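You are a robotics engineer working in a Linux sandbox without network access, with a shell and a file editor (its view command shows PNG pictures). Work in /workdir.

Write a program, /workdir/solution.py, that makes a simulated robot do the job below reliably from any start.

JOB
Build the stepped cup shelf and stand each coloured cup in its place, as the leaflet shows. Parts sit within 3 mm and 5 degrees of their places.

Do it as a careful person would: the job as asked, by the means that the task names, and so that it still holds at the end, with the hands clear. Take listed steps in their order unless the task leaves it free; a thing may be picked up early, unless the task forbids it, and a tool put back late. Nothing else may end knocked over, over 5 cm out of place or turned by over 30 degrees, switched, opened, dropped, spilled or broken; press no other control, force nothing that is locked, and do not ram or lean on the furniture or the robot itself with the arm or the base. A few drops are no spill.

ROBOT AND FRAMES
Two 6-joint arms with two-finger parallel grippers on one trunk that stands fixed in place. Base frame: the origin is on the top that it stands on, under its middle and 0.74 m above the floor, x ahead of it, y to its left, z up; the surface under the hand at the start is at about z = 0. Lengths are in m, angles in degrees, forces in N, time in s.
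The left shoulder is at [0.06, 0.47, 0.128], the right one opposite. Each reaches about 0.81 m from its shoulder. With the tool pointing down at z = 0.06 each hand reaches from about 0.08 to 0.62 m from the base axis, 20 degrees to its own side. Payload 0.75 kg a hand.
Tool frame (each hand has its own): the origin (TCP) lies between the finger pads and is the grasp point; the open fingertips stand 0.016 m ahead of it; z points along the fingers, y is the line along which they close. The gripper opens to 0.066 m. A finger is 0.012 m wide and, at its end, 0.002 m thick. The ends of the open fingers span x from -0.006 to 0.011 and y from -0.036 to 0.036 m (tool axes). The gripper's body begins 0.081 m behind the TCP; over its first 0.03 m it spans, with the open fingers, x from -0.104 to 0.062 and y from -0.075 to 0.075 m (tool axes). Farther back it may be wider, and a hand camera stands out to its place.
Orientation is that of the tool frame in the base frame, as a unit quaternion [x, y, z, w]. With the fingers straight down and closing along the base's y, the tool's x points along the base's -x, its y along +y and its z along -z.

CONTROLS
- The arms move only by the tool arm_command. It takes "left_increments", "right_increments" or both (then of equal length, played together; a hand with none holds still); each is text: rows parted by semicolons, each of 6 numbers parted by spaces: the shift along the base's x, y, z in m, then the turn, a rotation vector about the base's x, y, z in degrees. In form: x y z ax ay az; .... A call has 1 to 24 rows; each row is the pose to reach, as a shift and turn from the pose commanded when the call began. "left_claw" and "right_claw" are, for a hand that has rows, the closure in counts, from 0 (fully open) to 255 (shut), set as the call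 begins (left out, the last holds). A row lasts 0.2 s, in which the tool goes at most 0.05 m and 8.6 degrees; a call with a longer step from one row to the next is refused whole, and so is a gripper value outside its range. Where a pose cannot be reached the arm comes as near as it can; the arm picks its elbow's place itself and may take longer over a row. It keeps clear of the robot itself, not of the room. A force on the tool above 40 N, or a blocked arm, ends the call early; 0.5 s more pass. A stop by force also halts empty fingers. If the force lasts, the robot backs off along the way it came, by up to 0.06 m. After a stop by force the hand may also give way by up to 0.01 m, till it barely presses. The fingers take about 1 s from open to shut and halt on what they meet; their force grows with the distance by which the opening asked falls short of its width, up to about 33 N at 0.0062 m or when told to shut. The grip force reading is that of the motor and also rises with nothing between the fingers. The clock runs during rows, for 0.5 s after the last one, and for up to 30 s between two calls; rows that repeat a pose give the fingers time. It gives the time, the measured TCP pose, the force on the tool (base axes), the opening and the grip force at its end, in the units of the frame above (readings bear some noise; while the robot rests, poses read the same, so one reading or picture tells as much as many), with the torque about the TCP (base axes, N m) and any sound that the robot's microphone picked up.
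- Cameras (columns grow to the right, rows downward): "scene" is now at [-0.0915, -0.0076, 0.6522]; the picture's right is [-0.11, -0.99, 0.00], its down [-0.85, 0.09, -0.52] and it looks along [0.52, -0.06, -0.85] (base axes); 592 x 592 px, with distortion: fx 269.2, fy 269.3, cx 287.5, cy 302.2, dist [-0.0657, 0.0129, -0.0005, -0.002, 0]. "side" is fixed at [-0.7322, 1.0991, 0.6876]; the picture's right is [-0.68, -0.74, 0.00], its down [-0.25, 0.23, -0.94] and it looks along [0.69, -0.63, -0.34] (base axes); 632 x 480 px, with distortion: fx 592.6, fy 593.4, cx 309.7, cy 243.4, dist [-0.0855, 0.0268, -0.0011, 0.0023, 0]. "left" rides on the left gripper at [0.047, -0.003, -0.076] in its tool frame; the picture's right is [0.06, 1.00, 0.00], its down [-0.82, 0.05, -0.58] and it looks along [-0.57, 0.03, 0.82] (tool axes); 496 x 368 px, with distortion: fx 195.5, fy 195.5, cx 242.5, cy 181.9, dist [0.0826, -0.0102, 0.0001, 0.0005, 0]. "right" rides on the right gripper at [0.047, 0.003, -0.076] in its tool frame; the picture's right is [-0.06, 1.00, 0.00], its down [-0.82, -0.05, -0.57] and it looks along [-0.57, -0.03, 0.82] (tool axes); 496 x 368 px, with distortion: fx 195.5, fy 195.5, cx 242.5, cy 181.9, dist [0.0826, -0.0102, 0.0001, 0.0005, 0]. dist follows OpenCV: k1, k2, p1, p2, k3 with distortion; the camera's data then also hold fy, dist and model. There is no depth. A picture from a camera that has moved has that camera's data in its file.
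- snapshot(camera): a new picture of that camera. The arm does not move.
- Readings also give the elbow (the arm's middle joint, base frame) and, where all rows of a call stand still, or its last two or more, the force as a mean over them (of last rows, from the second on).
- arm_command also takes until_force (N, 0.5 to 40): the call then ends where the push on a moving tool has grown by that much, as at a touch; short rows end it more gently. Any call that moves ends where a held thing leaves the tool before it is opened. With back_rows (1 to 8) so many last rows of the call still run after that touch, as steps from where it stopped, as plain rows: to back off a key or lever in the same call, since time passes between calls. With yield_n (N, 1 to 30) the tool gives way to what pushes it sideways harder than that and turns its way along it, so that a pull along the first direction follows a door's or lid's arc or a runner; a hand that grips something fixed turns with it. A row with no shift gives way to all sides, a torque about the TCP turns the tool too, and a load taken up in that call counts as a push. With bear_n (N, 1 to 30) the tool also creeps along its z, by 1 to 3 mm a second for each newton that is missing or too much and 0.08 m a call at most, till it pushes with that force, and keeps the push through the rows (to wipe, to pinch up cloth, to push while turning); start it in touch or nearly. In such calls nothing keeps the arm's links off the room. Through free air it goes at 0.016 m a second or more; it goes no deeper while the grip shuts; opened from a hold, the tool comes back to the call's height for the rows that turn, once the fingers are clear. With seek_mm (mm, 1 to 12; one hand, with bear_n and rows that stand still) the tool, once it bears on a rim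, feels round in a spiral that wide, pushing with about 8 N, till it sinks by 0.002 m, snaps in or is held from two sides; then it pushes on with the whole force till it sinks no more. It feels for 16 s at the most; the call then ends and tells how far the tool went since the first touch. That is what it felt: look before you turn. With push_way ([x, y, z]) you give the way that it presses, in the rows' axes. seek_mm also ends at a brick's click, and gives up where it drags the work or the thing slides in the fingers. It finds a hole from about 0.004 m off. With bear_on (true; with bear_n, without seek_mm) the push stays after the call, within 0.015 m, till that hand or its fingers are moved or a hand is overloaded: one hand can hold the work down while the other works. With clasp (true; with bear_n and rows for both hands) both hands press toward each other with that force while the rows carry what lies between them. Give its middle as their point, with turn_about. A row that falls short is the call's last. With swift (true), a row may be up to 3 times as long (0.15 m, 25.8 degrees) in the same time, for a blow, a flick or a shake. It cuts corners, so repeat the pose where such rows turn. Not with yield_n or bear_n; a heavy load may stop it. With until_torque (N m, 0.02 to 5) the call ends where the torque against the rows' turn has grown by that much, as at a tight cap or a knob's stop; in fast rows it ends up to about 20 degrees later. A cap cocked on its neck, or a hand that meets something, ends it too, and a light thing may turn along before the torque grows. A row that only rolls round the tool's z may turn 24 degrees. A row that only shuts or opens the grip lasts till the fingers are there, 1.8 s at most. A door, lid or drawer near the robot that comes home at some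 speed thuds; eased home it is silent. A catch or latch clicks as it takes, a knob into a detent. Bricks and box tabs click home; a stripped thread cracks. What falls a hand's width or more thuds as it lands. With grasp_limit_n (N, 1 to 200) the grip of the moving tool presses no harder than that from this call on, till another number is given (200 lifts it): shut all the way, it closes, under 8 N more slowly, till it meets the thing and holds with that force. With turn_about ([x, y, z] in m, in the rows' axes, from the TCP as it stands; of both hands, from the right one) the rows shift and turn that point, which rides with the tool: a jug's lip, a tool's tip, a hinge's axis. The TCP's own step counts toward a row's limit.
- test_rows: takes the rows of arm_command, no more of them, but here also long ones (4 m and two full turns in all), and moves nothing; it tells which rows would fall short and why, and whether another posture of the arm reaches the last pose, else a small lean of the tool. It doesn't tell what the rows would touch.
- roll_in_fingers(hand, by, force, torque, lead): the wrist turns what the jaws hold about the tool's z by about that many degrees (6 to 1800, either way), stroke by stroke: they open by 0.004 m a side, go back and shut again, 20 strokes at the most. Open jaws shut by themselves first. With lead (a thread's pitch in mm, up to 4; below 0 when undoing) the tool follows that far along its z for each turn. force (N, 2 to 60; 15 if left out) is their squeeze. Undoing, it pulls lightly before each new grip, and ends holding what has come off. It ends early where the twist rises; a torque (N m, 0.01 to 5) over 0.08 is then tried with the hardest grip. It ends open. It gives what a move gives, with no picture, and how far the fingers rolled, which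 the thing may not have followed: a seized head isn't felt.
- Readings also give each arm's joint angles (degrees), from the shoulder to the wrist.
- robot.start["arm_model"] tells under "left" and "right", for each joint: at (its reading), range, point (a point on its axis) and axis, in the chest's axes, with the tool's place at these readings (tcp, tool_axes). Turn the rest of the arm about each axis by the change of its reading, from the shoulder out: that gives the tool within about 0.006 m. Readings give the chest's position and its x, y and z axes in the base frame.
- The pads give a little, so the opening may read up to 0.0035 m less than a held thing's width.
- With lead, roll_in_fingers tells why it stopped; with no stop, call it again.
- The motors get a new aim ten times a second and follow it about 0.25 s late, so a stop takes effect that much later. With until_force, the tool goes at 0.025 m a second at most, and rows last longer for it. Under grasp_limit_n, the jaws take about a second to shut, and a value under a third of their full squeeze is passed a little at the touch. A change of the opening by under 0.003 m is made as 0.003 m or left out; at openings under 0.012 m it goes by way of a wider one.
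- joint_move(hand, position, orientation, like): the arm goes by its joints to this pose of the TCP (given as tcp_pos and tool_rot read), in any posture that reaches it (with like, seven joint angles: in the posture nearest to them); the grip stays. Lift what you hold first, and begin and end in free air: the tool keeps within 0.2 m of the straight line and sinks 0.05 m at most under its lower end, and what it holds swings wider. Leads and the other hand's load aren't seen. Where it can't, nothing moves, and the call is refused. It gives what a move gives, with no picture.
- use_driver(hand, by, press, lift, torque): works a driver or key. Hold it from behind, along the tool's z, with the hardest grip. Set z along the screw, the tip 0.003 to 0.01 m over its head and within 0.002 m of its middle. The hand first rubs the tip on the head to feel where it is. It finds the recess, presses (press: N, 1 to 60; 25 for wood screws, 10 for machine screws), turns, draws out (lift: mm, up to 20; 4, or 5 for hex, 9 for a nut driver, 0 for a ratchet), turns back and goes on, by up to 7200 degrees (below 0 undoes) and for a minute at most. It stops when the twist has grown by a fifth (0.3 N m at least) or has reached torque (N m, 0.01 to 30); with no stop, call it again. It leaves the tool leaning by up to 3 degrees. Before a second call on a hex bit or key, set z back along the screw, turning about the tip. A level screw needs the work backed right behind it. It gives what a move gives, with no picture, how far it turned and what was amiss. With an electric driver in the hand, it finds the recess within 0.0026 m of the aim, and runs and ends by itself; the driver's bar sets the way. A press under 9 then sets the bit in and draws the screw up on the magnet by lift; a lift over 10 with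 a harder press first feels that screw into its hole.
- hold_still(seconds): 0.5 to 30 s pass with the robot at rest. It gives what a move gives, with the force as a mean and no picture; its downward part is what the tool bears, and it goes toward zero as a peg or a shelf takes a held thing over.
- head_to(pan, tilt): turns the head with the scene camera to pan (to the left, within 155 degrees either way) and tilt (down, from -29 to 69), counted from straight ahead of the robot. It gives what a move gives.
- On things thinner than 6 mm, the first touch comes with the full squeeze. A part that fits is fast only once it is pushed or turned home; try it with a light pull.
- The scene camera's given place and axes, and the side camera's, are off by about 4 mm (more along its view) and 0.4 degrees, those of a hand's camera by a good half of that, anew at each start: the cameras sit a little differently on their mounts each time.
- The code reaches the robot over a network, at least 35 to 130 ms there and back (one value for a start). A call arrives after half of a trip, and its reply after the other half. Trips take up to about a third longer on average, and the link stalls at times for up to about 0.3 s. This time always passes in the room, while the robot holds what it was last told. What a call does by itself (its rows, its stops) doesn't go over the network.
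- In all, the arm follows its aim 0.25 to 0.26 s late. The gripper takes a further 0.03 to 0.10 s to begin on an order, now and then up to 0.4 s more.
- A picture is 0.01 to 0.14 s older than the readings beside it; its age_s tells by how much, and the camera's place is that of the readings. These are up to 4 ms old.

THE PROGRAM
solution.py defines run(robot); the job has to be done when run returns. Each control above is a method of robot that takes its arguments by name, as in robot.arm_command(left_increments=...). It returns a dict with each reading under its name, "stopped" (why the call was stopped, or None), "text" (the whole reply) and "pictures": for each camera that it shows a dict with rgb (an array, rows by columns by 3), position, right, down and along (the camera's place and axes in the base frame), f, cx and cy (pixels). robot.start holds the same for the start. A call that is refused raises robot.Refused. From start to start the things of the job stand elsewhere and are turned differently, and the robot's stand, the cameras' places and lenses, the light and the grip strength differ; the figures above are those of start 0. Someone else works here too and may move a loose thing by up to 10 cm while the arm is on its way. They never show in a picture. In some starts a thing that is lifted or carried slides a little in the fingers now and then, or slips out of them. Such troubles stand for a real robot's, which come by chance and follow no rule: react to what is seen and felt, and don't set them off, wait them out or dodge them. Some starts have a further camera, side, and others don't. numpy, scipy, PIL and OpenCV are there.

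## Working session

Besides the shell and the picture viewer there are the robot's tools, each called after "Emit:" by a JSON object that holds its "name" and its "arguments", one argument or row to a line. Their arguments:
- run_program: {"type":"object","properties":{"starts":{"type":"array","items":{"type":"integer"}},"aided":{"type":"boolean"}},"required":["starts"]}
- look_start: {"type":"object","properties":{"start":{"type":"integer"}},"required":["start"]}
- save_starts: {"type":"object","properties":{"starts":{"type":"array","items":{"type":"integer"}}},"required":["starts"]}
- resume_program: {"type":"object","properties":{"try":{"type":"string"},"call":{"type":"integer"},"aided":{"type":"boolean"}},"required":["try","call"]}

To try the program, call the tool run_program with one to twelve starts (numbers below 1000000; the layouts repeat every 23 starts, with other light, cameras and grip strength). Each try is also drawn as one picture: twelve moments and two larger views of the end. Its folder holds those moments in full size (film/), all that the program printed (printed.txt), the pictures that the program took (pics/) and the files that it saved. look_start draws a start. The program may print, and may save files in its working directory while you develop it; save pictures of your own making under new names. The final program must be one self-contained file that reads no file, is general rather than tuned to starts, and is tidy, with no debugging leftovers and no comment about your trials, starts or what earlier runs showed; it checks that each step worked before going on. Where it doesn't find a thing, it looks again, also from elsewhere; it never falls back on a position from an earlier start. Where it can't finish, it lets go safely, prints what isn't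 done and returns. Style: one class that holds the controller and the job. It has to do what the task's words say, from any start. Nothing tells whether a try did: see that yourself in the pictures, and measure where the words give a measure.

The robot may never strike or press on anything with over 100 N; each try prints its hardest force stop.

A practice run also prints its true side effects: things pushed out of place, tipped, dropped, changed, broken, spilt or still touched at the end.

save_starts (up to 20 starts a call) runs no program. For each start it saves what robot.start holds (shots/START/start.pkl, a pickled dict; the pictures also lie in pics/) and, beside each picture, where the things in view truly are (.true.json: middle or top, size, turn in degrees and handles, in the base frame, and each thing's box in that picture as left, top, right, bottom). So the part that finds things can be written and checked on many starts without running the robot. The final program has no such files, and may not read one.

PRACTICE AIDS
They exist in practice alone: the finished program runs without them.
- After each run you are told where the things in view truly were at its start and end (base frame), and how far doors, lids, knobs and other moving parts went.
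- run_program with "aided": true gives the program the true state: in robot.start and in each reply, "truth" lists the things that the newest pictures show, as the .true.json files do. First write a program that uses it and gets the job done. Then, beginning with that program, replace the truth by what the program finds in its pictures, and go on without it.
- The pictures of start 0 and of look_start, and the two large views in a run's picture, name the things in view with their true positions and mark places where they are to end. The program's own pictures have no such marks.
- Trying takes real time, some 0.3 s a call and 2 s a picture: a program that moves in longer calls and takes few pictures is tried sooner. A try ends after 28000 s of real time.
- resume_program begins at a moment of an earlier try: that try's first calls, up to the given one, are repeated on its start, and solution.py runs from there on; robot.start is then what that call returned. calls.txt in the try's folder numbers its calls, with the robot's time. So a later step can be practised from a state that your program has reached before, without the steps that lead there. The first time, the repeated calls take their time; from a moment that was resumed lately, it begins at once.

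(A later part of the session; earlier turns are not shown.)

```bash
cd /workdir; cat src/a_head.py src/b_init.py src/e_arm.py
```

```text
"""Builds the stepped cup shelf and stands the cups in their places.

Lengths are in mm and angles in degrees; a pose is a 4 x 4 matrix in the base frame.
"""
from contextlib import suppress
from itertools import chain, permutations, product
from types import SimpleNamespace as Record

import cv2
import numpy as np
from numpy.linalg import inv, norm
from scipy.spatial import ConvexHull, cKDTree
from scipy.spatial.transform import Rotation

# The leaflet: what goes where along the plinth, and on which tier, in order.
STEPS = (("upright", -132, 0), ("upright", -30, 0), ("upright", 132, 0), ("white", 51, 0), ("blue", -81, 0),
         ("long", 0, 1), ("upright", -110, 1), ("upright", 20, 1), ("upright", 110, 1),
         ("green", 65, 1), ("yellow", -45, 1),
         ("medium", 0, 2), ("upright", -88, 2), ("upright", -8, 2), ("red", 65, 2),
         ("short", -48, 3), ("white", -48, 3))
TIER = 68
PLINTH_SLOTS = (-132, -30, 132)
BOARDS = {"long": (290, (-132, -110, -30, 20, 110, 132)), "medium": (246, (-110, -88, -8, 20, 110)),
          "short": (110, (-40, 40))}
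# The cups, with the shares of red, green and blue in their colours.
CUPS = {"blue": (0.08, 0.26, 0.66), "red": (0.82, 0.09, 0.08), "green": (0.21, 0.53, 0.26),
        "yellow": (0.55, 0.41, 0.04), "white": (0.34, 0.35, 0.31)}
CUP_PROFILE = ((10.5, -15.5), (13.0, -9.5), (17.5, -1.5), (20.3, 8.5), (22, 14.7))
RIM = 3
PLAIN, DARK, COLOURED = range(3)

# The mix of the red, green and blue shares that tells a material from its surroundings,
# and by how much it exceeds the table's.
TINTS = {"wood": ((1, -2, 1), 0.13), "white": ((-1, -1, 2), 0.3), "blue": ((-1, -1, 2), 0.9),
         "green": ((-2, 2, 0), 0.55), "yellow": ((1, 1, -2), 0.35), "red": ((2, -2, 0), 0.9)}

# The arm: each joint's link and axis, its range with a margin, and the lag that friction causes.
LINKS = (((0, 0, 0), 2), ((0, 0, 0), 1), ((59.55, 0, 300), 1), ((0, 0, 200), 2), ((0, 0, 100), 1), ((0, 0, 199.8), 2))
JOINT_RANGE = np.array([(-150, 150), (-90, 70), (36, 168), (-110, 110), (15, 122), (-172, 172)]).T
FRICTION = np.array([0.22, 0.65, 0.5, 0.2, 0.18, 0.3])
DWELL = 3
OPENING = 66
HOVER = 50
CUP_GRIP = 14
SITE_X, SITE_Y = (160, 180, 200), 40
PARKING = (280, 480, 300)
# Distance, lean and roll of the hand for a look at the whole shelf, and where the fingers leave the view free.
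VIEWPOINTS = ((330, 20, 0), (240, 10, 50), (210, 20, -40))
SIGHT = np.array([-0.26, 0, 0.97])
# Shifts and turns with which a part is offered to its joint, one after another.
OFFERS = ((0, 0, 0), (0, 0, 0), (1.5, 0, 0), (-1.5, 0, 0), (0, 1.5, 0), (0, -1.5, 0), (0, 0, 0.6), (0, 0, -0.6),
          (1.7, 1.7, 0), (-1.7, -1.7, 0), (1.7, -1.7, 0), (-1.7, 1.7, 0), (3, 0, 0), (-3, 0, 0), (0, 3, 0), (0, -3, 0))
# How far the joints' readings and the hand's seat on the wrist may be off,
# and by how much that may change from one picture to the next.
ARM_DOUBT = (0.7, 0.6, 0.6, 2.5, 2.5, 2.5, 0.6, 0.6, 0.8, 0.25, 0.25, 0.1)
ARM_DRIFT = (0.015, 0.025, 0.025, 0.025, 0.025, 0.03, 0.15, 0.15, 0.15, 0.02, 0.02, 0.02)
# How much farther than that the shelf is looked for in a picture.
LEEWAY = (3, 3, 3, 1, 1, 1)

# One finger, from the plane of its pad outward: what it may hide, and the outline of its tip.
FINGER_SHADE = (((-8, -1, 19), (8, -1, 19), (8, 4, 19), (-8, 4, 19), (22, -1, -45), (22, 42, -45),
                 (-20, -1, -45), (-20, 42, -45), (-20, 2, -75), (-20, 40, -75)),
                ((30, 3, -52), (30, 30, -52), (26, 3, -43), (26, 30, -43), (30, 3, -62), (30, 30, -62),
                 (0, 3, -78), (0, 32, -78), (0, 3, -43), (0, 30, -43)))
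FINGER_BODY = ((-3, 9, 2, 16), (-7, 12, 11, 1), (-13, 16, 23, -20), (-20, 22, 38, -45), (-20, 30, 42, -65))
FINGER_TIP = ((9, 22.5, -5), (8.4, 0, 16), (-2.2, 0, 16), (-9, 1.85, -5))

# The map of the table.
CELL = 3
MAP_X, MAP_Y = np.meshgrid(np.arange(-90, 750, CELL), np.arange(-840, 660, CELL), indexing="ij")


def pose(x=0, y=0, z=0, rx=0, ry=0, rz=0):
    """The pose with this shift and this rotation vector."""
    matrix = np.eye(4)
    matrix[:3, :3] = cv2.Rodrigues(np.radians([rx, ry, rz]))[0]
    matrix[:3, 3] = x, y, z
    return matrix


def numbers(matrix):
    """The shift and the rotation vector of a pose."""
    return np.r_[matrix[:3, 3], Rotation.from_matrix(matrix[:3, :3]).as_rotvec(degrees=True)]


def moved(matrix, points):
    return np.asarray(points) @ matrix[:3, :3].T + matrix[:3, 3]


def heading(matrix):
    return np.degrees(np.arctan2(matrix[1, 0], matrix[0, 0]))


def upright_at(matrix, z):
    """The pose without its tilt, at this height."""
    return pose(*matrix[:2, 3], z, rz=heading(matrix))


def between(start, end, shift, turn):
    """Poses along the straight way from one pose to another, no more than this shift and turn apart."""
    way, spin = (end - start)[:3, 3], numbers(inv(start) @ end)[3:]
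    count = 1 + int(max(norm(way) / shift, norm(spin) / turn))
    return [pose(*way * share) @ start @ pose(0, 0, 0, *spin * share) for share in np.arange(1, count + 1) / count]


def grid(*ranges):
    return np.array(list(product(*ranges)), float)


def rectangle(length, width, z):
    return grid((-length / 2, length / 2), (-width / 2, width / 2), (z,))[[0, 2, 3, 1]]


def ring(radius, z, count=12):
    angle = np.linspace(0, 2 * np.pi, count, endpoint=False)
    return np.c_[radius * np.cos(angle), radius * np.sin(angle), np.full(count, z)]


def drum(radius, height):
    return np.vstack([ring(radius, 0), ring(radius, height)])


def solid(points):
    """The planes that bound the convex hull of the points."""
    return np.unique(ConvexHull(points).equations.round(5), axis=0)


# Points on the gripper's body, in the tool's frame, and on the forearm.
GRIPPER_BODY = np.vstack([grid(np.linspace(-45, 62, 8), np.linspace(-75, 75, 7), (-81,)),
                          grid(np.linspace(-104, 62, 7), (-45, -15, 15, 45), (-85, -111)),
                          grid((64,), (-21, 21), (-64,)), grid((77,), (-21, 21), (-83,)),
                          grid((-104, -45, 10, 70), (-55, 0, 55), (-150,)), ring(45, -200, 8)])
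FOREARM = np.vstack([ring(38, z, 8) for z in (100, 50, 0, -60, -120)])


class ShelfBuilder:
    """Looks, plans and moves the two arms till the shelf stands."""

    def __init__(self, robot):
        self.robot = robot
        self.shapes = self.make_shapes()
        self.arms = [self.make_arm("left", 1), self.make_arm("right", -1)]
        self.plinth = self.make_part("plinth", "built", pose(z=12))
        self.parts = [self.make_part(kind, "fixed", pose(x, y))
                      for kind, x, y in (("post", 0, 0), ("foot", 60, 470), ("foot", 60, -470))]
        self.walls = np.zeros((0, 3))
        self.shelf_lost = self.shelf_sure = False
        self.permits = {}
        self.table = self.bare = self.clutter = self.site = self.rack = None
        # The uncertainty of both arms' offsets and of the shelf's shift and turn.
        self.covariance = np.diag(np.r_[ARM_DOUBT, ARM_DOUBT, 8, 8, 1.5] ** 2)

    # ------------------------------------------------------------------ the arms

    def make_arm(self, name, side):
        arm = Record(name=name, shoulder=pose(60, 470 * side, 128), offsets=np.zeros(12), bias=np.zeros(6),
                     shifts=[], held=None, grip=None, taken=None, spot=None, setbacks=0, adrift=False)
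        self.heed(arm, self.robot.start)
        arm.mount = inv(self.frames(arm, arm.joints)[-1]) @ self.make_view(self.robot.start["pictures"][name]).eye
        self.guess_command(arm)
        return arm

    @staticmethod
    def frames(arm, joints):
        frames = [arm.shoulder]
        for (link, axis), angle in zip(LINKS, joints):
            frames.append(frames[-1] @ pose(*link, *np.eye(3)[axis] * angle))
        return frames[1:]

    @staticmethod
    def inverse(arm, tool):
        """The joint angles for a pose; out of reach, the elbow's angle leaves its range."""
        wrist = tool[:3, 3] - LINKS[5][0][2] * tool[:3, 2] - arm.shoulder[:3, 3]
        (ahead, _, rise), lower = LINKS[2][0], LINKS[3][0][2] + LINKS[4][0][2]
        upper, skew = np.hypot(ahead, rise), np.arctan2(ahead, rise)
        bend = np.arccos(np.clip((wrist @ wrist - upper ** 2 - lower ** 2) / (2 * upper * lower), -1, 1))
        lean = np.arctan2(norm(wrist[:2]), wrist[2]) - np.arctan2(lower * np.sin(bend), upper + lower * np.cos(bend))
        waist, shoulder, elbow = np.degrees([np.arctan2(wrist[1], wrist[0]), lean - skew, bend + skew])
        rest = (pose(rz=waist) @ pose(ry=shoulder + elbow)).T @ tool
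        return np.r_[waist, shoulder, elbow, np.degrees([np.arctan2(rest[1, 2], rest[0, 2]),
                                                         np.arccos(np.clip(rest[2, 2], -1, 1)),
                                                         np.arctan2(rest[2, 1], -rest[2, 0])])]

    def sag(self, arm, joints):
        """How far the soft joints give under the arm's weight."""
        frames = self.frames(arm, joints)
        moment = 0.4 * np.cross(frames[5][:3, 2], (0, 0, -1))
        upper, lower = np.sin(np.radians([joints[1] + 11, joints[1] + joints[2]]))
        return np.array([0, 1.2 * upper + 0.6 * lower, 0.5 * lower, moment @ frames[3][:3, 2], moment @ frames[4][:3, 1], 0])

    def guess_command(self, arm):
        arm.command = self.frames(arm, arm.joints - self.sag(arm, arm.joints))[-1]

    def tool(self, arm, offsets=None):
        """Where the tool truly is, as far as the pictures have told."""
        offsets = arm.offsets if offsets is None else offsets
        return self.frames(arm, arm.joints + offsets[:6])[-1] @ pose(*offsets[6:])

    def solve(self, arm, tool):
        """What the joints read when the tool truly has this pose."""
        return self.inverse(arm, tool @ pose(*-arm.offsets[6:])) - arm.offsets[:6]

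    def heed(self, arm, reply):
        read = pose(*np.multiply(reply[arm.name + "_tcp_pos"], 1000))
        read[:3, :3] = Rotation.from_quat(reply[arm.name + "_tool_rot"]).as_matrix()
        arm.joints, arm.width = self.inverse(arm, read), reply[arm.name + "_width"] * 1000
        if arm.held:
            arm.held.pose = self.tool(arm) @ arm.grip

    @staticmethod
    def rows(arm, poses):
        """The argument that commands the poses, one to a row."""
        rows = [np.r_[(aim - arm.command)[:3, 3] / 1000, numbers(aim @ inv(arm.command))[3:]] for aim in poses]
        return {arm.name + "_increments": "; ".join(" ".join(f"{number:.5f}" for number in row) for row in rows)}

    def send(self, arm, poses, **options):
        for first in range(0, len(poses), 24):
            batch = poses[first:first + 24]
            reply = self.robot.arm_command(**self.rows(arm, batch), **options)
            self.heed(arm, reply)
            arm.command = batch[-1]
            if reply["stopped"] or "out of reach" in reply["text"]:
                self.guess_command(arm)
                arm.adrift = True
                raise RuntimeError(f"the {arm.name} arm has stopped short: {reply['stopped'] or 'out of reach'}")

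    def drive(self, arm, path):
        """Runs the arm through joint readings, commanding as much more as weight and friction take, and lets it come to rest."""
        poses, push, path = [arm.command], np.zeros(6), np.clip(path, *JOINT_RANGE)
        for before, joints in zip([arm.joints, *path], path):
            push = np.clip(push + 4 * (joints - before), -FRICTION, FRICTION)
            aim = self.frames(arm, joints - self.sag(arm, joints) + arm.bias + push)[-1]
            poses += between(poses[-1], aim, 45, 8)
        self.send(arm, poses[1:] + poses[-1:] * DWELL)
        if norm((self.frames(arm, arm.joints)[-1] - self.frames(arm, path[-1])[-1])[:3, 3]) > 28:
            arm.adrift = True
            raise RuntimeError(f"the {arm.name} arm is held up")

    def follow(self, arm, stops, step=15):
        """Moves the tool on straight lines through the poses."""
        stops = [self.tool(arm), *stops]
        self.drive(arm, [self.solve(arm, tool) for a, b in zip(stops, stops[1:]) for tool in between(a, b, step, 4)])

    def miss(self, arm, target):
        """How far what the hand holds, or else the fingertips, are from where the target pose puts them."""
        points = moved(arm.grip, self.shapes[arm.held.kind].points) if arm.held else grid((0,), (-30, 30), (16,))
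        error = moved(self.tool(arm), points) - moved(target, points)
        return norm(error[:, :2], axis=1).max(), error[:, 2].mean()

    def settle(self, arm, target, tolerance, depth=2.0):
        """Moves through free air to the pose, and again while the readings are too far off, sideways or in height."""
        blocked = 0
        for attempt in range(10):
            self.follow(arm, [target])
            aside, above = self.miss(arm, target)
            if max(aside / tolerance, abs(above) / depth) < 1 + 0.25 * max(attempt - 4, 0):
                return
            blocked = blocked + 1 if above > 5 else 0
            if blocked > 2:
                break
            if blocked < 2:
                arm.bias = np.clip(arm.bias + 0.3 * np.clip(self.solve(arm, target) - arm.joints, -1, 1), -1, 1)
        if blocked or aside > 4:
            raise RuntimeError(f"the {arm.name} hand does not get to its place")

    def claw(self, arm, opening, force=200):
        self.send(arm, [arm.command], grasp_limit_n=force, **{arm.name + "_claw": round(255 * (1 - opening / OPENING))})

    # ------------------------------------------------------------------ keeping clear

    def obstacles(self, parts):
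        """The planes of all the parts' solids, the table and the walls, and where each solid's planes begin."""
        solids = [planes @ inv(part.pose) for part in parts for planes in self.shapes[part.kind].solids]
        solids += [np.array([[-x, -y, 0, 10 - offset]]) for x, y, offset in self.walls] + [np.array([[0, 0, 1, 20]])]
        return np.vstack(solids), np.cumsum([0] + [len(planes) for planes in solids[:-1]])

    @staticmethod
    def gaps(points, obstacles):
        """How far the points stay from each solid."""
        planes, starts = obstacles
        return np.maximum.reduceat(planes[:, :3] @ points.T + planes[:, 3:], starts).min(1)

    def hand_points(self, opening, kind=None, grip=None):
        """Points all over the gripper and what it holds, in the tool's frame."""
        fingers = [grid((low, high), side * (opening / 2 + np.array([0, thick])), (z,))
                   for low, high, thick, z in FINGER_BODY for side in (1, -1)]
        load = [moved(grip, self.shapes[kind].points[::14])] if kind else []
        return np.vstack([*fingers, *load, GRIPPER_BODY])

    def clearance(self, arm, joints, points, obstacles):
        frames = self.frames(arm, joints + arm.offsets[:6])
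        return self.gaps(np.vstack([moved(frames[5], points), moved(frames[3], FOREARM)]), obstacles).min()

    def slack(self, joints):
        return min((joints - JOINT_RANGE[0]).min(), (JOINT_RANGE[1] - joints).min())

    def ease(self, arm, tool, points, obstacles, lifts=(0, HOVER)):
        """How well the tool can take a pose and rise from it: 1 with room to spare, below 0 not at all."""
        postures = [self.solve(arm, pose(z=lift) @ tool) for lift in lifts]
        ease = min(1, *(self.slack(joints) / 15 for joints in postures))
        if ease > 0:
            ease = min(ease, *((self.clearance(arm, joints, points, obstacles) - 2) / 15 for joints in postures))
        return ease if ease <= 0 or self.permitted(arm, pose(z=lifts[0]) @ tool) else -1

    def raised(self, arm, tool, height):
        """The joints for the pose lifted to a height, and drawn toward the shoulder as far as that takes."""
        tool = pose(z=max(height - tool[2, 3], 0)) @ tool
        inward = (arm.shoulder - tool)[:2, 3]
        for _ in range(40):
            if self.solve(arm, tool)[2] > JOINT_RANGE[0, 2]:
                break
            tool = pose(*inward * 0.015) @ tool
        return np.clip(self.solve(arm, tool), *JOINT_RANGE)

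    def way(self, arm, target, height):
        """The joint readings on the way to a pose: up to a height, across and down."""
        stops = [arm.joints, self.raised(arm, self.tool(arm), height), self.raised(arm, target, height), self.solve(arm, target)]
        path = [joints for a, b in zip(stops, stops[1:])
                for joints in np.linspace(a, b, 2 + int(norm((b - a) / (3, 3, 3.3, 5, 5, 5))))[1:]]
        return path[:-1] + [(path[-2] + path[-1]) / 2, path[-1]]

    def permitted(self, arm, tool):
        """Whether the robot lets the tool come this near to its own shoulder, with a margin."""
        inward, key = (arm.shoulder - tool)[:2, 3], (arm.name, *self.solve(arm, tool).round())
        if norm(inward) < 225 and key not in self.permits:
            path = np.array(self.way(arm, pose(*6 * inward / norm(inward)) @ tool, 200))
            poses = [self.frames(arm, joints)[-1] for joints in path[np.linspace(0, len(path) - 1, 24).astype(int)]]
            self.permits[key] = "robot's body" not in self.robot.test_rows(**self.rows(arm, poses))["text"]
        return self.permits.get(key, True)

    def travel(self, arm, target, lowest=100):
        """Brings the tool to a pose, over the height at which it keeps clearest of everything."""
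        if arm.adrift:
            self.take_bearings(arm)
        if not np.allclose(target, self.parking(arm)):
            self.park(self.arms[arm is self.arms[0]])
        points = self.hand_points(arm.width, arm.held and arm.held.kind, arm.grip)
        obstacles, ways = self.obstacles(self.without(arm.held)), []
        for height in range(lowest, 400, 35):
            path = self.way(arm, target, height)
            room = np.array([self.clearance(arm, joints, points, obstacles) for joints in path])
            ways.append(((np.maximum(30 - room, 0) ** 3).sum() / 100 + len(path), room.min(), path))
            if room.min() > 30:
                break
        _, self.note3, path = min(ways, key=lambda way: way[0])
        self.drive(arm, path)

    def take_bearings(self, arm):
        """After a stop the commanded pose is known only roughly; a move by the joints, out in the open, sets it."""
        arm.adrift = False
        self.park(arm)
        self.heed(arm, self.robot.joint_move(hand=arm.name, position=(arm.command[:3, 3] / 1000).tolist(),
                                             orientation=Rotation.from_matrix(arm.command[:3, :3]).as_quat().tolist(),
                                             like=np.insert(arm.joints, 2, 0).tolist()))

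    @staticmethod
    def parking(arm):
        return pose(PARKING[0], PARKING[1] * np.sign(arm.shoulder[1, 3]), PARKING[2], ry=180)

    def parked(self, arm):
        return norm((self.tool(arm) - self.parking(arm))[:3, 3]) < 30

    def park(self, arm):
        """Takes the arm out of the other's way and out of the head camera's view."""
        if not self.parked(arm):
            self.travel(arm, self.parking(arm), 100 if self.table is not None else 300)

    # ------------------------------------------------------------------ the hand cameras

    def hand_view(self, arm):
        """A picture from the hand, with the fingers masked; it tells how the camera and a held part sit."""
        view = self.make_view(self.robot.snapshot(camera=arm.name)["pictures"][arm.name])
        tool = self.tool(arm)
        if arm.width > OPENING - 0.5 and len(arm.shifts) < 3:
            view.eye = tool @ arm.mount
            result = self.refit(view, [Record(kind="fingers", pose=tool)], (2.5, 2.5, 2.5, 0, 0, 0), frame=tool)
            if result.match > 0.45:
                arm.shifts.append(numbers(inv(result.places[0]) @ tool)[:3])
        view.eye = tool @ pose(*np.median(arm.shifts or [(0, 0, 0)], 0)) @ arm.mount
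        if arm.held:
            self.see_grip(arm, view)
        for piece, side in product(FINGER_SHADE, (1, -1)):
            self.cover(view, view.free, moved(tool, np.add(piece, (0, arm.width / 2, 0)) * (1, side, 1)))
        return view

    def register(self, arm, view):
        """Sets the camera's pose by the shelf, and learns the arm's offsets from that as a Kalman filter does."""
        def shift(x, y, turn):
            return pose(x, y) @ self.plinth.pose @ pose(rz=turn) @ inv(self.plinth.pose)

        shelf, tool, own = self.those("built"), self.tool(arm), np.arange(12) + 12 * (arm is self.arms[1])
        effect = np.zeros((6, 27))
        effect[:, own] = np.transpose([numbers(inv(self.tool(arm, arm.offsets + change)) @ tool) for change in np.eye(12)])
        effect[:, 24:] = np.transpose([numbers(inv(tool) @ shift(*change) @ tool) for change in np.eye(3)])
        root = np.linalg.cholesky(effect @ self.covariance @ effect.T + np.diag(LEEWAY) ** 2)
        result = self.fit(view, shelf, tool, root)
        if result.count < 40 or result.match < 0.25:
            return False
        self.covariance[own, own] += np.square(ARM_DRIFT)
        self.doubt_shelf(0.1)
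        effect, news, evidence = inv(root) @ effect, result.certainty - 0.99 * np.eye(6), result.certainty @ result.state
        # If the picture differs too much from what was expected, the shelf has been nudged.
        self.note6 = evidence @ inv(news + news @ effect @ self.covariance @ effect.T @ news) @ evidence
        if self.note6 > 40:
            self.doubt_shelf(2)
        self.covariance = inv(inv(self.covariance) + effect.T @ news @ effect)
        change, camera = self.covariance @ effect.T @ evidence, inv(tool) @ view.eye
        for each, offsets in zip(self.arms, change[:24].reshape(2, 12)):
            each.offsets += offsets
        motion = shift(*change[24:])
        for part in shelf:
            part.pose = motion @ part.pose
        view.eye = self.tool(arm) @ camera
        return True

    def doubt_shelf(self, shift):
        """Allows for the shelf having shifted by about so much."""
        self.covariance[24:, 24:] += np.diag((shift, shift, shift / 3.5)) ** 2

    def see_grip(self, arm, view):
        """Measures how the held part sits in the fingers, in which it may have turned or slid down."""
        tool, part, best = self.tool(arm), arm.held, 0.17
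        believed, doubt = tool @ arm.grip, np.array((4, 0.8, 5, 1, 1.5 if part.kind in CUPS else 4, 1))
        for drop, scale in ((0, 1), (0, 2.5), (8, 1.5), (16, 1.5), (24, 1.5)):
            model = Record(kind=part.kind, pose=pose(z=-drop) @ believed)
            result = self.refit(view, [model], doubt * scale, [part], tool @ pose(z=8))
            if result.match > best + 0.08:
                best, arm.grip = result.match, inv(tool) @ result.places[0]
            if best > 0.45:
                break
        part.pose = tool @ arm.grip

    def lose_shelf(self):
        """Has the shelf looked for, unless that has just been done."""
        if not self.shelf_sure:
            self.shelf_lost = True
            raise RuntimeError("the shelf is not where it was")

    def look(self, arm, focus=None):
        """Takes a picture from the hand and brings what is held, the shelf and the loose things nearby up to date.

        The part in focus is left to the caller, but for the plinth: that has to be seen.
        """
        view = self.hand_view(arm)
        near = self.site is not None and not self.shelf_lost and norm((self.plinth.pose - view.eye)[:2, 3]) < 380
        view.shelf_seen = (focus is self.plinth or near) and self.register(arm, view)
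        if focus is self.plinth and not view.shelf_seen:
            self.lose_shelf()
        if arm.held:
            arm.held.pose = self.tool(arm) @ arm.grip
        for group in [self.those("racked"), *([part] for part in self.those("loose"))]:
            if any(norm((part.pose - view.eye)[:3, 3]) < 330 for part in group) and group[0] is not focus:
                result = self.refit(view, group, (6, 6, 1.5, 0.7, 0.7, 2))
                if result.count > 25 and result.match > 0.35:
                    for part, place in zip(group, result.places):
                        part.pose = place
        return view
```

```bash
cd /workdir; cat src/f_plan.py
```

```text
    # ------------------------------------------------------------------ planning

    @staticmethod
    def seat(step):
        """Where the step's part belongs, in the plinth's frame."""
        kind, x, tier = STEPS[step]
        return pose(x, 0, 12 + TIER * tier + (28 if kind == "upright" else -6 if kind in BOARDS else 15.3))

    @staticmethod
    def grasps(kind, shifts):
        """Poses of the tool in a part's frame, closing across its width, each with its lean and its shift along the part."""
        height = 2 if kind in CUPS else 4.5 if kind in BOARDS else 8
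        leans, rolls = range(-30 if kind in BOARDS else 0, 41, 10), (0, 180) if kind in ("long", "medium") else (0,)
        return [(lean, shift, pose(shift, 0, height, rz=roll) @ pose(ry=180 - lean) @ pose(-2.5, 0, -8))
                for lean, roll, shift in product(leans, rolls, shifts)]

    def best_turn(self, arm, kind, place, grasp, obstacles, near=None):
        """Of the turns that leave the part as it is, the one that suits the arm best, and its ease.

        Among turns that suit about as well, the one nearest to these joint angles is taken.
        """
        turns = range(0, 360, 15) if kind in CUPS else (0,) if kind in ("long", "medium") else (0, 180)
        points, options, best = self.hand_points(OPENING), [], (-np.inf, -np.inf, 0)
        for turn in turns:
            joints = self.solve(arm, place @ pose(rz=turn) @ grasp)
            options.append((self.slack(joints) / 15, 0 if near is None else norm(joints - near) / 1500, turn))
        for slack, detour, turn in sorted(options, reverse=True):
            if min(slack, 1) - detour > best[0]:
                ease = self.ease(arm, place @ pose(rz=turn) @ grasp, points, obstacles)
                best = max(best, (ease - detour, ease, turn), key=lambda entry: entry[0])
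        return best[1:]

    def plan(self, part, start, goal, others, shifts=(0,)):
        """The best way to carry a part between two poses among the other parts, or None.

        A hand that leans far sees little of what lies under it, and a grasp that has failed is avoided.
        """
        obstacles, plans = self.obstacles(others), []
        for arm, (lean, shift, grasp) in product(self.arms, self.grasps(part.kind, shifts)):
            taking, turn = self.best_turn(arm, part.kind, start, grasp, obstacles)
            putting = taking > 0 and self.best_turn(arm, part.kind, goal, grasp, obstacles)[0]
            cost = np.exp(-3 * taking) + np.exp(-3 * putting) + 0.003 * abs(lean - 10) + 0.012 * max(lean - 15, 0)
            cost += abs(shift) / 200 + 0.12 * part.failures.count((arm.name, lean))
            if putting > 0:
                plans.append(Record(arm=arm, part=part, grasp=grasp, turn=turn, lean=lean, cost=cost))
        return min(plans, key=lambda plan: plan.cost, default=None)

    def plan_later(self, part, start):
        """The way to carry a part to its seat when its turn has come and the shelf has grown."""
        shelf = [Record(kind=STEPS[step][0], pose=self.site @ self.seat(step)) for step in range(part.step)]
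        others = [other for other in self.without(part) if other.state == "fixed"
                  or other.state != "built" and (other.step or len(STEPS) - 4) > part.step]
        return self.plan(part, start, self.site @ self.seat(part.step), [Record(kind="plinth", pose=self.site), *shelf, *others])

    def plan_aside(self, part, reserved, limit):
        """A bare spot clear of the reserved plinth poses, from which building in costs under the limit, and the way there."""
        free = cv2.dilate(np.uint8(self.bare | self.clutter), np.ones((7, 7))) & ~self.clutter
        for other in self.without(part) + [Record(kind="plinth", pose=place) for place in reserved]:
            for piece in self.shapes[other.kind].pieces:
                cells = (moved(other.pose, piece)[:, :2] - (MAP_X[0, 0], MAP_Y[0, 0])) / CELL
                cv2.fillConvexPoly(free, cv2.convexHull(cells[:, ::-1].round().astype(np.int32)), 0)
        room = cv2.distanceTransform(np.pad(free, 1), cv2.DIST_L2, 5)[1:-1, 1:-1] * CELL
        half = BOARDS[part.kind][0] / 2 - 20 if part.kind in BOARDS else 0
        spots = grid(range(-20, 460, 20), range(-560, 440, 20), range(0, 360, 15) if half else (0,))
        along = np.c_[np.cos(np.radians(spots[:, 2])), np.sin(np.radians(spots[:, 2]))]
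        axis = spots[:, None, :2] + along[:, None] * np.linspace(-half, half, 9)[:, None]
        margin = self.sample(room, (axis - (MAP_X[0, 0], MAP_Y[0, 0]))[..., ::-1] / CELL).min(1)
        cost = norm(spots[:, :2] - part.pose[:2, 3], axis=1) + 5 * np.maximum(65 - margin, 0)
        cost += 0.5 * norm(spots[:, :2] - self.site[:2, 3], axis=1) + 30 * (1 - along @ part.pose[:2, 0]) * (half > 0)
        cost[(margin < (46 if half else 42)) | (norm(np.abs(spots[:, :2]) - self.arms[0].shoulder[:2, 3], axis=1) < 250)] = np.inf
        best = None
        for _ in range(30):
            if np.isinf(cost.min()):
                break
            x, y, turn = spots[cost.argmin()]
            cost[(norm(spots[:, :2] - (x, y), axis=1) < 45) & (along @ along[cost.argmin()] > 0.7)] = np.inf
            spot = pose(x, y, self.shapes[part.kind].height / 2, rz=turn)
            later = self.plan_later(part, spot)
            shifts = {0, half // 2, -half // 2}
            plan = later and later.cost < limit and self.plan(part, part.pose, spot, self.without(part), shifts)
            if plan and (best is None or plan.cost + later.cost < best[0]):
                best = plan.cost + later.cost, plan, spot
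            if plan and later.cost < (0.4 if part.kind in CUPS else 0.3):
                break
        return best and best[1:]

    def plan_slide(self):
        """The plinth's ways to where both arms reach, the best first: its poses, and the loose parts in the way."""
        start, others, ways = self.plinth.pose, self.without(self.plinth), []
        obstacles = [self.obstacles([other]) for other in others]
        footprint = grid(np.linspace(-155, 155, 13), np.linspace(-52, 52, 5), (-4, 10))

        def gaps(points):
            return np.array([self.gaps(points, each)[:len(self.shapes[other.kind].solids)].min()
                             for other, each in zip(others, obstacles)])

        wanted = np.minimum(gaps(moved(start, footprint)) - 2, 14)
        for x, side, powers in product(SITE_X, (1, -1), ((1, 1, 1), *permutations((1, 1, 2.5)), *permutations((1, 2.5, 2.5)))):
            way = np.array([x, SITE_Y + 10 * side, 90 * side]) - (*start[:2, 3], heading(start))
            way[2] = (way[2] + 180) % 360 - 180
            path = [pose(dx, dy) @ start @ pose(rz=turn) for dx, dy, turn in way * np.linspace(0, 1, 13)[:, None] ** powers]
            points = np.vstack([moved(place, footprint) for place in path])
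            lack = wanted - gaps(points)
            touched = self.sample(np.uint8(self.clutter), ((points[:, :2] - (MAP_X[0, 0], MAP_Y[0, 0])) / CELL)[None, :, ::-1])
            cost = norm(way[:2]) / 150 + abs(way[2]) / 60 + 0.3 * touched.sum() + 0.1 * np.ptp(powers)
            cost += sum((1 if other.kind in CUPS else 2.5) if other.state == "loose" else 1 + short
                        for other, short in zip(others, lack) if short > 0)
            ways.append((cost, path, [other for other, short in zip(others, lack) if short > 0 and other.state == "loose"]))
        return [way[1:] for way in sorted(ways, key=lambda way: way[0])]

    def plan_stroke(self, path):
        """The arm and the pinch on one of the plinth's ends with which it follows the path farthest, and how far."""
        obstacles, points, strokes = self.obstacles(self.without(self.plinth)), self.hand_points(20), []
        for arm, end, roll, lean in product(self.arms, (1, -1), (90, -90), (0, 15, -15)):
            pinch = pose(143.25 * end, 0, 5.5, rz=roll) @ pose(ry=180 - lean) @ pose(-3, 0, -16)
            eases, before = [], self.solve(arm, path[0] @ pinch)
            for place in path:
                ease, joints = self.ease(arm, place @ pinch, points, obstacles), self.solve(arm, place @ pinch)
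                if ease < 0.15 or np.abs(joints - before).max() > 60:
                    break
                eases, before = eases + [ease], joints
            pull, aside, _ = moved(inv(path[0]) @ path[-1], (143 * end, 0, 0)) - (143 * end, 0, 0)
            merit = 0.7 * (pull * end > 0) + min(abs(aside) / 20, 3) - abs(lean) / 15
            if len(eases) > 1:
                strokes.append((len(eases) + min(eases) + merit, arm, pinch, len(eases)))
        return strokes and max(strokes, key=lambda stroke: stroke[0])[1:]
```

```bash
cd /workdir; cat src/g_job.py
```

```text
    # ------------------------------------------------------------------ handling parts

    def find(self, group, rests, *views):
        """Looks for parts that are not where they were: in the pictures at hand, then from one place after another."""
        if not any(self.locate(view, group, rests) for view in chain(views, self.overviews())):
            raise RuntimeError(f"the {group[0].kind} part is nowhere to be seen")

    def find_part(self, part, *views):
        if part.state == "racked":
            group, place = self.those("racked"), inv(part.pose) @ self.rack.pose
            self.find(group, [pose(z=8) @ inv(self.rack.pose) @ each.pose for each in group], *views)
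            self.rack.pose = part.pose @ place
        else:
            rest = pose(z=6, ry=90) if part.kind == "upright" else pose(z=self.shapes[part.kind].height / 2)
            self.find([part], [rest], *views)

    def inspect(self, arm, part):
        """Measures a part from close by, and returns by how much its pose has changed."""
        view = self.look(arm, part if part.state == "loose" else None)
        doubt = (2, 2, 1, 2, 2, 2) if part.state == "racked" else (8, 8, 5, 4, 4, 3) if part.kind in BOARDS else (8, 8, 3, 1, 1, 0)
        result = self.measure(view, part, doubt)
        for offset in ring(14, 0, 6):
            if result.match < 0.4:
                other = self.measure(view, Record(kind=part.kind, pose=pose(*offset) @ part.pose), (7, 7, *doubt[2:]), [part])
                result = other if other.match > max(result.match + 0.08, 0.3) else result
        if result.match < 0.25:
            self.find_part(part, view)
            raise RuntimeError(f"the {part.kind} part has moved")
        change, part.pose = numbers(inv(part.pose) @ result.places[0]), result.places[0]
        return norm(change[:3]), norm(change[3:])

    def pick(self, plan):
        arm, part, grasp = plan.arm, plan.part, plan.grasp
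        part.pose = part.pose @ pose(rz=plan.turn)
        self.travel(arm, part.pose @ pose(z=HOVER) @ grasp)
        for _ in range(3):
            shift, turn = self.inspect(arm, part)
            if turn > 20 or self.ease(arm, part.pose @ grasp, self.hand_points(OPENING), self.obstacles(self.without(part))) < 0:
                raise RuntimeError(f"the {part.kind} part lies otherwise than planned")
            if shift < 10 and turn < 5:
                break
            self.follow(arm, [part.pose @ pose(z=HOVER) @ grasp])
        self.settle(arm, part.pose @ pose(z=36) @ grasp, 1.3)
        self.follow(arm, [part.pose @ grasp], 12)
        if self.miss(arm, part.pose @ grasp)[1] > 4.5:
            raise RuntimeError(f"a finger came down on something beside the {part.kind} part")
        self.claw(arm, 0, CUP_GRIP if part.kind in CUPS else 200)
        if abs(arm.width - (39 if part.kind in CUPS else 57)) > 4:
            raise RuntimeError(f"the fingers have missed the {part.kind} part")
        arm.taken = self.tool(arm)
        slid = numbers(inv(arm.taken) @ part.pose @ grasp)
        arm.held, arm.grip, part.state = part, pose(slid[0], 0, slid[2], ry=slid[4]) @ inv(grasp), "held"
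        part.origin = arm.taken @ arm.grip
        self.follow(arm, [pose(z=HOVER) @ arm.taken], 12)

    def release(self, arm):
        """Opens the hand and lifts it clear."""
        if arm.held:
            arm.held.state, arm.held = "loose", None
        self.claw(arm, OPENING)
        self.follow(arm, [pose(z=HOVER) @ self.tool(arm)], 12)

    def take_back(self, arm):
        """Lets go of the held part where it was taken, with the hand turned as it was then."""
        tool = pose(*(arm.held.origin - arm.taken @ arm.grip)[:3, 3]) @ arm.taken
        self.travel(arm, pose(z=HOVER) @ tool)
        self.follow(arm, [pose(z=2) @ tool], 6)
        arm.held.pose = arm.held.origin
        self.release(arm)

    def put(self, arm):
        """Sets the held part down on the spot that the arm is bound for or, if there is none, in its seat."""
        part, spot, obstacles = arm.held, arm.spot, self.obstacles(self.without(arm.held))
        joined = part.kind == "upright" and (spot is None or abs(spot[2, 2]) > 0.9) or part.kind in BOARDS and spot is None

        def goal():
            return self.plinth.pose @ self.seat(part.step) if spot is None else spot

        def tool(lift, x=0, y=0, spin=0):
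            return pose(z=lift) @ goal() @ pose(x, y, rz=spin + turn) @ inv(arm.grip)

        def feasible(*place):
            return self.ease(arm, tool(*place), self.hand_points(OPENING), obstacles, (0,)) > -0.15

        def look_from(*place):
            self.follow(arm, [tool(*place)])
            seen = self.look(arm).shelf_seen
            if arm.width < 30:
                raise RuntimeError(f"the {part.kind} part has slipped out")
            if spot is not part.origin and not feasible(0):
                arm.spot = part.origin
                raise RuntimeError(f"the {part.kind} part has turned too far in the fingers")
            return seen

        def take_aim():
            seen = look_from(42)
            if spot is None and part.kind in BOARDS:
                # A board hides what lies under it, so the hand looks from both sides of the shelf.
                seen += sum(look_from(42, 0, y) for y in (75, -75) if feasible(42, 0, y))
            if spot is None and not seen:
                self.lose_shelf()
            if spot is None:
                (self.follow(arm, [tool(28)]) if part.kind in BOARDS else look_from(20 if joined else 9))

        def height():
            return self.miss(arm, tool(0))[1]

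        _, turn = self.best_turn(arm, part.kind, goal(), inv(arm.grip), obstacles, arm.joints)
        self.travel(arm, tool(46))
        for offer in OFFERS:
            take_aim()
            if not joined:
                self.settle(arm, tool(1.5), 0.6 if spot is None else 2, 1.3)
                return self.let_go(arm)
            # The first push is a light one, so that a tenon that misses its slot does no harm.
            self.settle(arm, tool(15.5, *offer), 0.8)
            self.follow(arm, [tool(3, *offer)], 4)
            if height() < 9:
                self.follow(arm, [tool(-2.5, *offer)], 4)
            if height() < 4:
                return self.let_go(arm)
            self.doubt_shelf(0.4)
        arm.spot = part.origin
        raise RuntimeError(f"the {part.kind} part does not go home")

    def let_go(self, arm):
        """Releases a part that has been set down; in its seat it counts as built in if it is seen to sit there."""
        part = arm.held
        self.release(arm)
        if arm.spot is not None:
            return
        for shift in ((0, 0, 0), (0, 40, 25), (0, -80, 0)):
            if any(shift):
                self.follow(arm, [pose(*self.plinth.pose[:3, :3] @ shift) @ self.tool(arm)])
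            result = self.refit(self.look(arm, part), [part], (2, 2, 2, 1, 1, 0) if part.kind in CUPS else (2, 2, 3, 2, 2, 2))
            if result.match > 0.25:
                break
        else:
            return self.find_part(part)
        part.pose, seat = result.places[0], self.plinth.pose @ self.seat(part.step)
        error, tilt = (part.pose - seat)[:3, 3], norm(part.pose[:2, 2])
        self.note5 = (inv(seat) @ part.pose)[:3, 3], np.degrees(part.pose[:2, 2])
        part.seatings += 1
        allowed = min(1.1 + 0.3 * part.seatings, 2.3) if part.kind in CUPS else 4
        if norm(error[:2]) < allowed and -6 < error[2] < 5 - tilt * self.shapes[part.kind].radius and tilt < 0.07:
            part.pose, part.state = seat, "built"

    def carry(self, plan, spot=None):
        plan.arm.spot, plan.arm.setbacks = spot, 0
        plan.part.failures.append((plan.arm.name, plan.lean))
        self.pick(plan)
        self.put(plan.arm)
        plan.part.failures.pop()

    def put_aside(self, part, reserved, limit=np.inf):
        """Moves a part to a better spot on the table, and tells whether there was one."""
        found = self.plan_aside(part, reserved, limit)
        if found:
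            self.carry(*found)
        return bool(found)

    def build_in(self, step):
        """Tells whether the step is done; if it is not, carries its part to the seat."""
        if any(part.step == step for part in self.those("built")):
            return True
        kind, seat = STEPS[step][0], self.plinth.pose @ self.seat(step)
        choice = [part for part in self.those("loose", "racked") if part.kind == kind and (kind == "upright" or part.step == step)]
        choice.sort(key=lambda part: (part.state != "loose", len(part.failures) // 2, norm((part.pose - self.plinth.pose)[:2, 3])))
        plan = next(filter(None, (self.plan(part, part.pose, seat, self.without(part)) for part in choice)), None)
        if not plan:
            choice[0].step = step
            if not self.put_aside(choice[0], [self.site]):
                raise RuntimeError(f"neither hand gets at the {kind} part")
            return False
        plan.part.step = step
        if kind in BOARDS:
            # With the hand still empty, a look from where the board is to go tells how the arm errs there.
            _, turn = self.best_turn(plan.arm, kind, seat, plan.grasp, self.obstacles(self.parts))
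            self.travel(plan.arm, seat @ pose(z=35, rz=turn) @ plan.grasp)
            self.look(plan.arm, self.plinth)
        self.carry(plan)
        return False

    # ------------------------------------------------------------------ the plinth

    def hover_over_shelf(self, arm, distance, lean, roll):
        toward = (self.plinth.pose - arm.shoulder)[:2, 3]
        top, azimuth = max(part.pose[2, 3] for part in self.those("built")), np.degrees(np.arctan2(toward[1], toward[0]))
        tool = pose(*self.plinth.pose[:2, 3], 0.7 * top, rz=azimuth) @ pose(ry=180 - lean - max(norm(toward) - 600, 0) / 12)
        tool = tool @ pose(rz=roll) @ pose(*-arm.mount[:3, 3] - distance * SIGHT)
        self.travel(arm, self.frames(arm, self.raised(arm, tool, 0) + arm.offsets[:6])[-1], 205)

    def calibrate(self, arm):
        """Looks at the plinth from several sides, which tells how far the arm's readings are off."""
        for viewpoint in VIEWPOINTS:
            self.hover_over_shelf(arm, *viewpoint)
            view = self.look(arm, self.plinth)
        if self.measure(view, self.plinth, (1, 1, 1, 0.3, 0.3, 0.3)).places[0][:2, 0] @ self.plinth.pose[:2, 0] < 0:
            self.plinth.pose = self.plinth.pose @ pose(rz=180)
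        return True

    def find_shelf(self):
        """Finds the shelf anew after it has shifted: near where it was, or else anywhere."""
        arm = min(self.arms, key=lambda arm: (bool(arm.held), norm((self.tool(arm) - self.plinth.pose)[:2, 3])))
        self.doubt_shelf(5)
        self.hover_over_shelf(arm, *VIEWPOINTS[0])
        if not self.register(arm, self.hand_view(arm)):
            shelf, before = [self.plinth, *(part for part in self.those("built") if part is not self.plinth)], self.plinth.pose
            rests = [pose(z=12) @ inv(before) @ part.pose for part in shelf]
            self.find(shelf, rests)
            base = upright_at(self.plinth.pose, 0) @ pose(rz=180 * (self.plinth.pose[:2, 0] @ before[:2, 0] < 0))
            for part, rest in zip(shelf, rests):
                part.pose = base @ rest
            self.hover_over_shelf(arm, *VIEWPOINTS[0])
            self.look(arm, self.plinth)
        self.shelf_lost, self.shelf_sure = False, True

    def slide_plinth(self):
        """Tells whether both arms reach the plinth; if not, clears a part out of its way or pulls at one end."""
        (x, y), side = self.plinth.pose[:2, 3], self.plinth.pose[1, 0]
        if SITE_X[0] - 20 < x < SITE_X[-1] + 25 and abs(y - SITE_Y - 10 * side) < 28 and abs(side) > 0.975:
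            self.site = self.plinth.pose
            return True
        for path, in_the_way in self.plan_slide():
            self.site = path[-1]
            if in_the_way and self.put_aside(in_the_way[0], path):
                return False
            stroke = not in_the_way and self.plan_stroke(path)
            if stroke:
                self.drag(path, *stroke)
                return False
        raise RuntimeError("the plinth cannot be moved within reach of both hands")

    def drag(self, path, arm, pinch, count):
        """Pinches the plinth between its end and the end slot, and draws it along the path."""
        self.travel(arm, pose(z=35) @ self.plinth.pose @ pinch)
        self.look(arm, self.plinth)
        self.claw(arm, 19.5)
        self.settle(arm, pose(z=13) @ self.plinth.pose @ pinch, 0.9)
        self.follow(arm, [self.plinth.pose @ pinch], 6)
        if self.miss(arm, self.plinth.pose @ pinch)[1] > 3.5:
            raise RuntimeError("the finger has missed the plinth's slot")
        self.claw(arm, 0)
        self.shelf_lost = True
        self.follow(arm, [place @ pinch for place in path[1:count]], 10)
        self.follow(arm, [self.tool(arm)])
        self.plinth.pose = upright_at(self.tool(arm) @ inv(pinch), 12)
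        self.claw(arm, 17)
        self.recover()

    def make_room(self):
        """Moves a part that the grown shelf would keep the hands from; tells whether there is none."""
        for part in self.those("loose"):
            plan = self.plan_later(part, part.pose)
            cost = plan.cost if plan else np.inf
            if cost > (0.5 if part.kind in CUPS else 0.4) and self.put_aside(part, [self.site], cost - 0.12):
                return False
        return True

    # ------------------------------------------------------------------ the job

    def recover(self):
        """Gets the hands clear, finds what has been lost, and puts down what is still held."""
        for arm in self.arms:
            part = arm.held
            if part and arm.width < 30:
                fallen = norm((part.pose - part.origin)[:2, 3]) > 25
                self.release(arm)
                part.pose = part.origin
                if fallen:
                    self.find_part(part)
            elif not self.parked(arm):
                if not part and arm.width > 30:
                    self.claw(arm, OPENING)
                self.follow(arm, [pose(z=40) @ self.tool(arm)], 8)
                if not part:
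                    self.claw(arm, OPENING)
        if self.shelf_lost:
            self.find_shelf()
        for arm in self.arms:
            if arm.held:
                arm.setbacks += 1
                if arm.setbacks > 2:
                    if arm.spot is not None:
                        self.clutter |= np.hypot(MAP_X - arm.spot[0, 3], MAP_Y - arm.spot[1, 3]) < 10
                    arm.spot = arm.held.origin
                if arm.spot is arm.held.origin and (arm.held.kind != "upright" or arm.setbacks > 4):
                    self.take_back(arm)
                else:
                    self.put(arm)

    def persist(self, attempt, *arguments, tries=12):
        """Repeats an attempt till it tells that it is done, and recovers from whatever goes wrong in it."""
        trouble = None
        for _ in range(tries):
            try:
                self.shelf_sure = False
                if trouble:
                    self.recover()
                trouble = None
                if attempt(*arguments):
                    return
            except (RuntimeError, self.robot.Refused) as error:
                trouble = error
        raise RuntimeError(trouble or "it takes too many tries")

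    def assign(self):
        """Gives each cup and board its step; of the white cups the one nearer the shelf goes first."""
        for part in sorted(self.those("loose"), key=lambda part: norm(part.pose[:2, 3] - (SITE_X[1], SITE_Y))):
            taken = [other.step for other in self.parts]
            part.step = next(step for step, (kind, _, _) in enumerate(STEPS) if kind == part.kind and step not in taken)

    def build(self):
        if self.table is None:
            self.survey()
            self.assign()
            for arm in self.arms[::-1]:
                self.persist(self.calibrate, arm)
        if len(self.those("built")) == 1:
            self.persist(self.slide_plinth, tries=24)
            self.persist(self.make_room)
        for step in range(len(STEPS)):
            self.persist(self.build_in, step)

    def work(self):
        """Does as much of the job as can be done, takes the hands clear, and tells what is left."""
        try:
            self.build()
        except (RuntimeError, self.robot.Refused) as error:
            print(f"Cannot go on: {error}.")
        for arm in self.arms * 3:
            with suppress(RuntimeError, self.robot.Refused):
                if arm.held:
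                    self.take_back(arm)
                self.park(arm)
        done = [part.step for part in self.those("built")]
        left = [f"{step + 1} ({kind})" for step, (kind, _, _) in enumerate(STEPS) if step not in done]
        print("Steps not done: " + ", ".join(left) if left else "The shelf is built and the cups stand in their places.")
```

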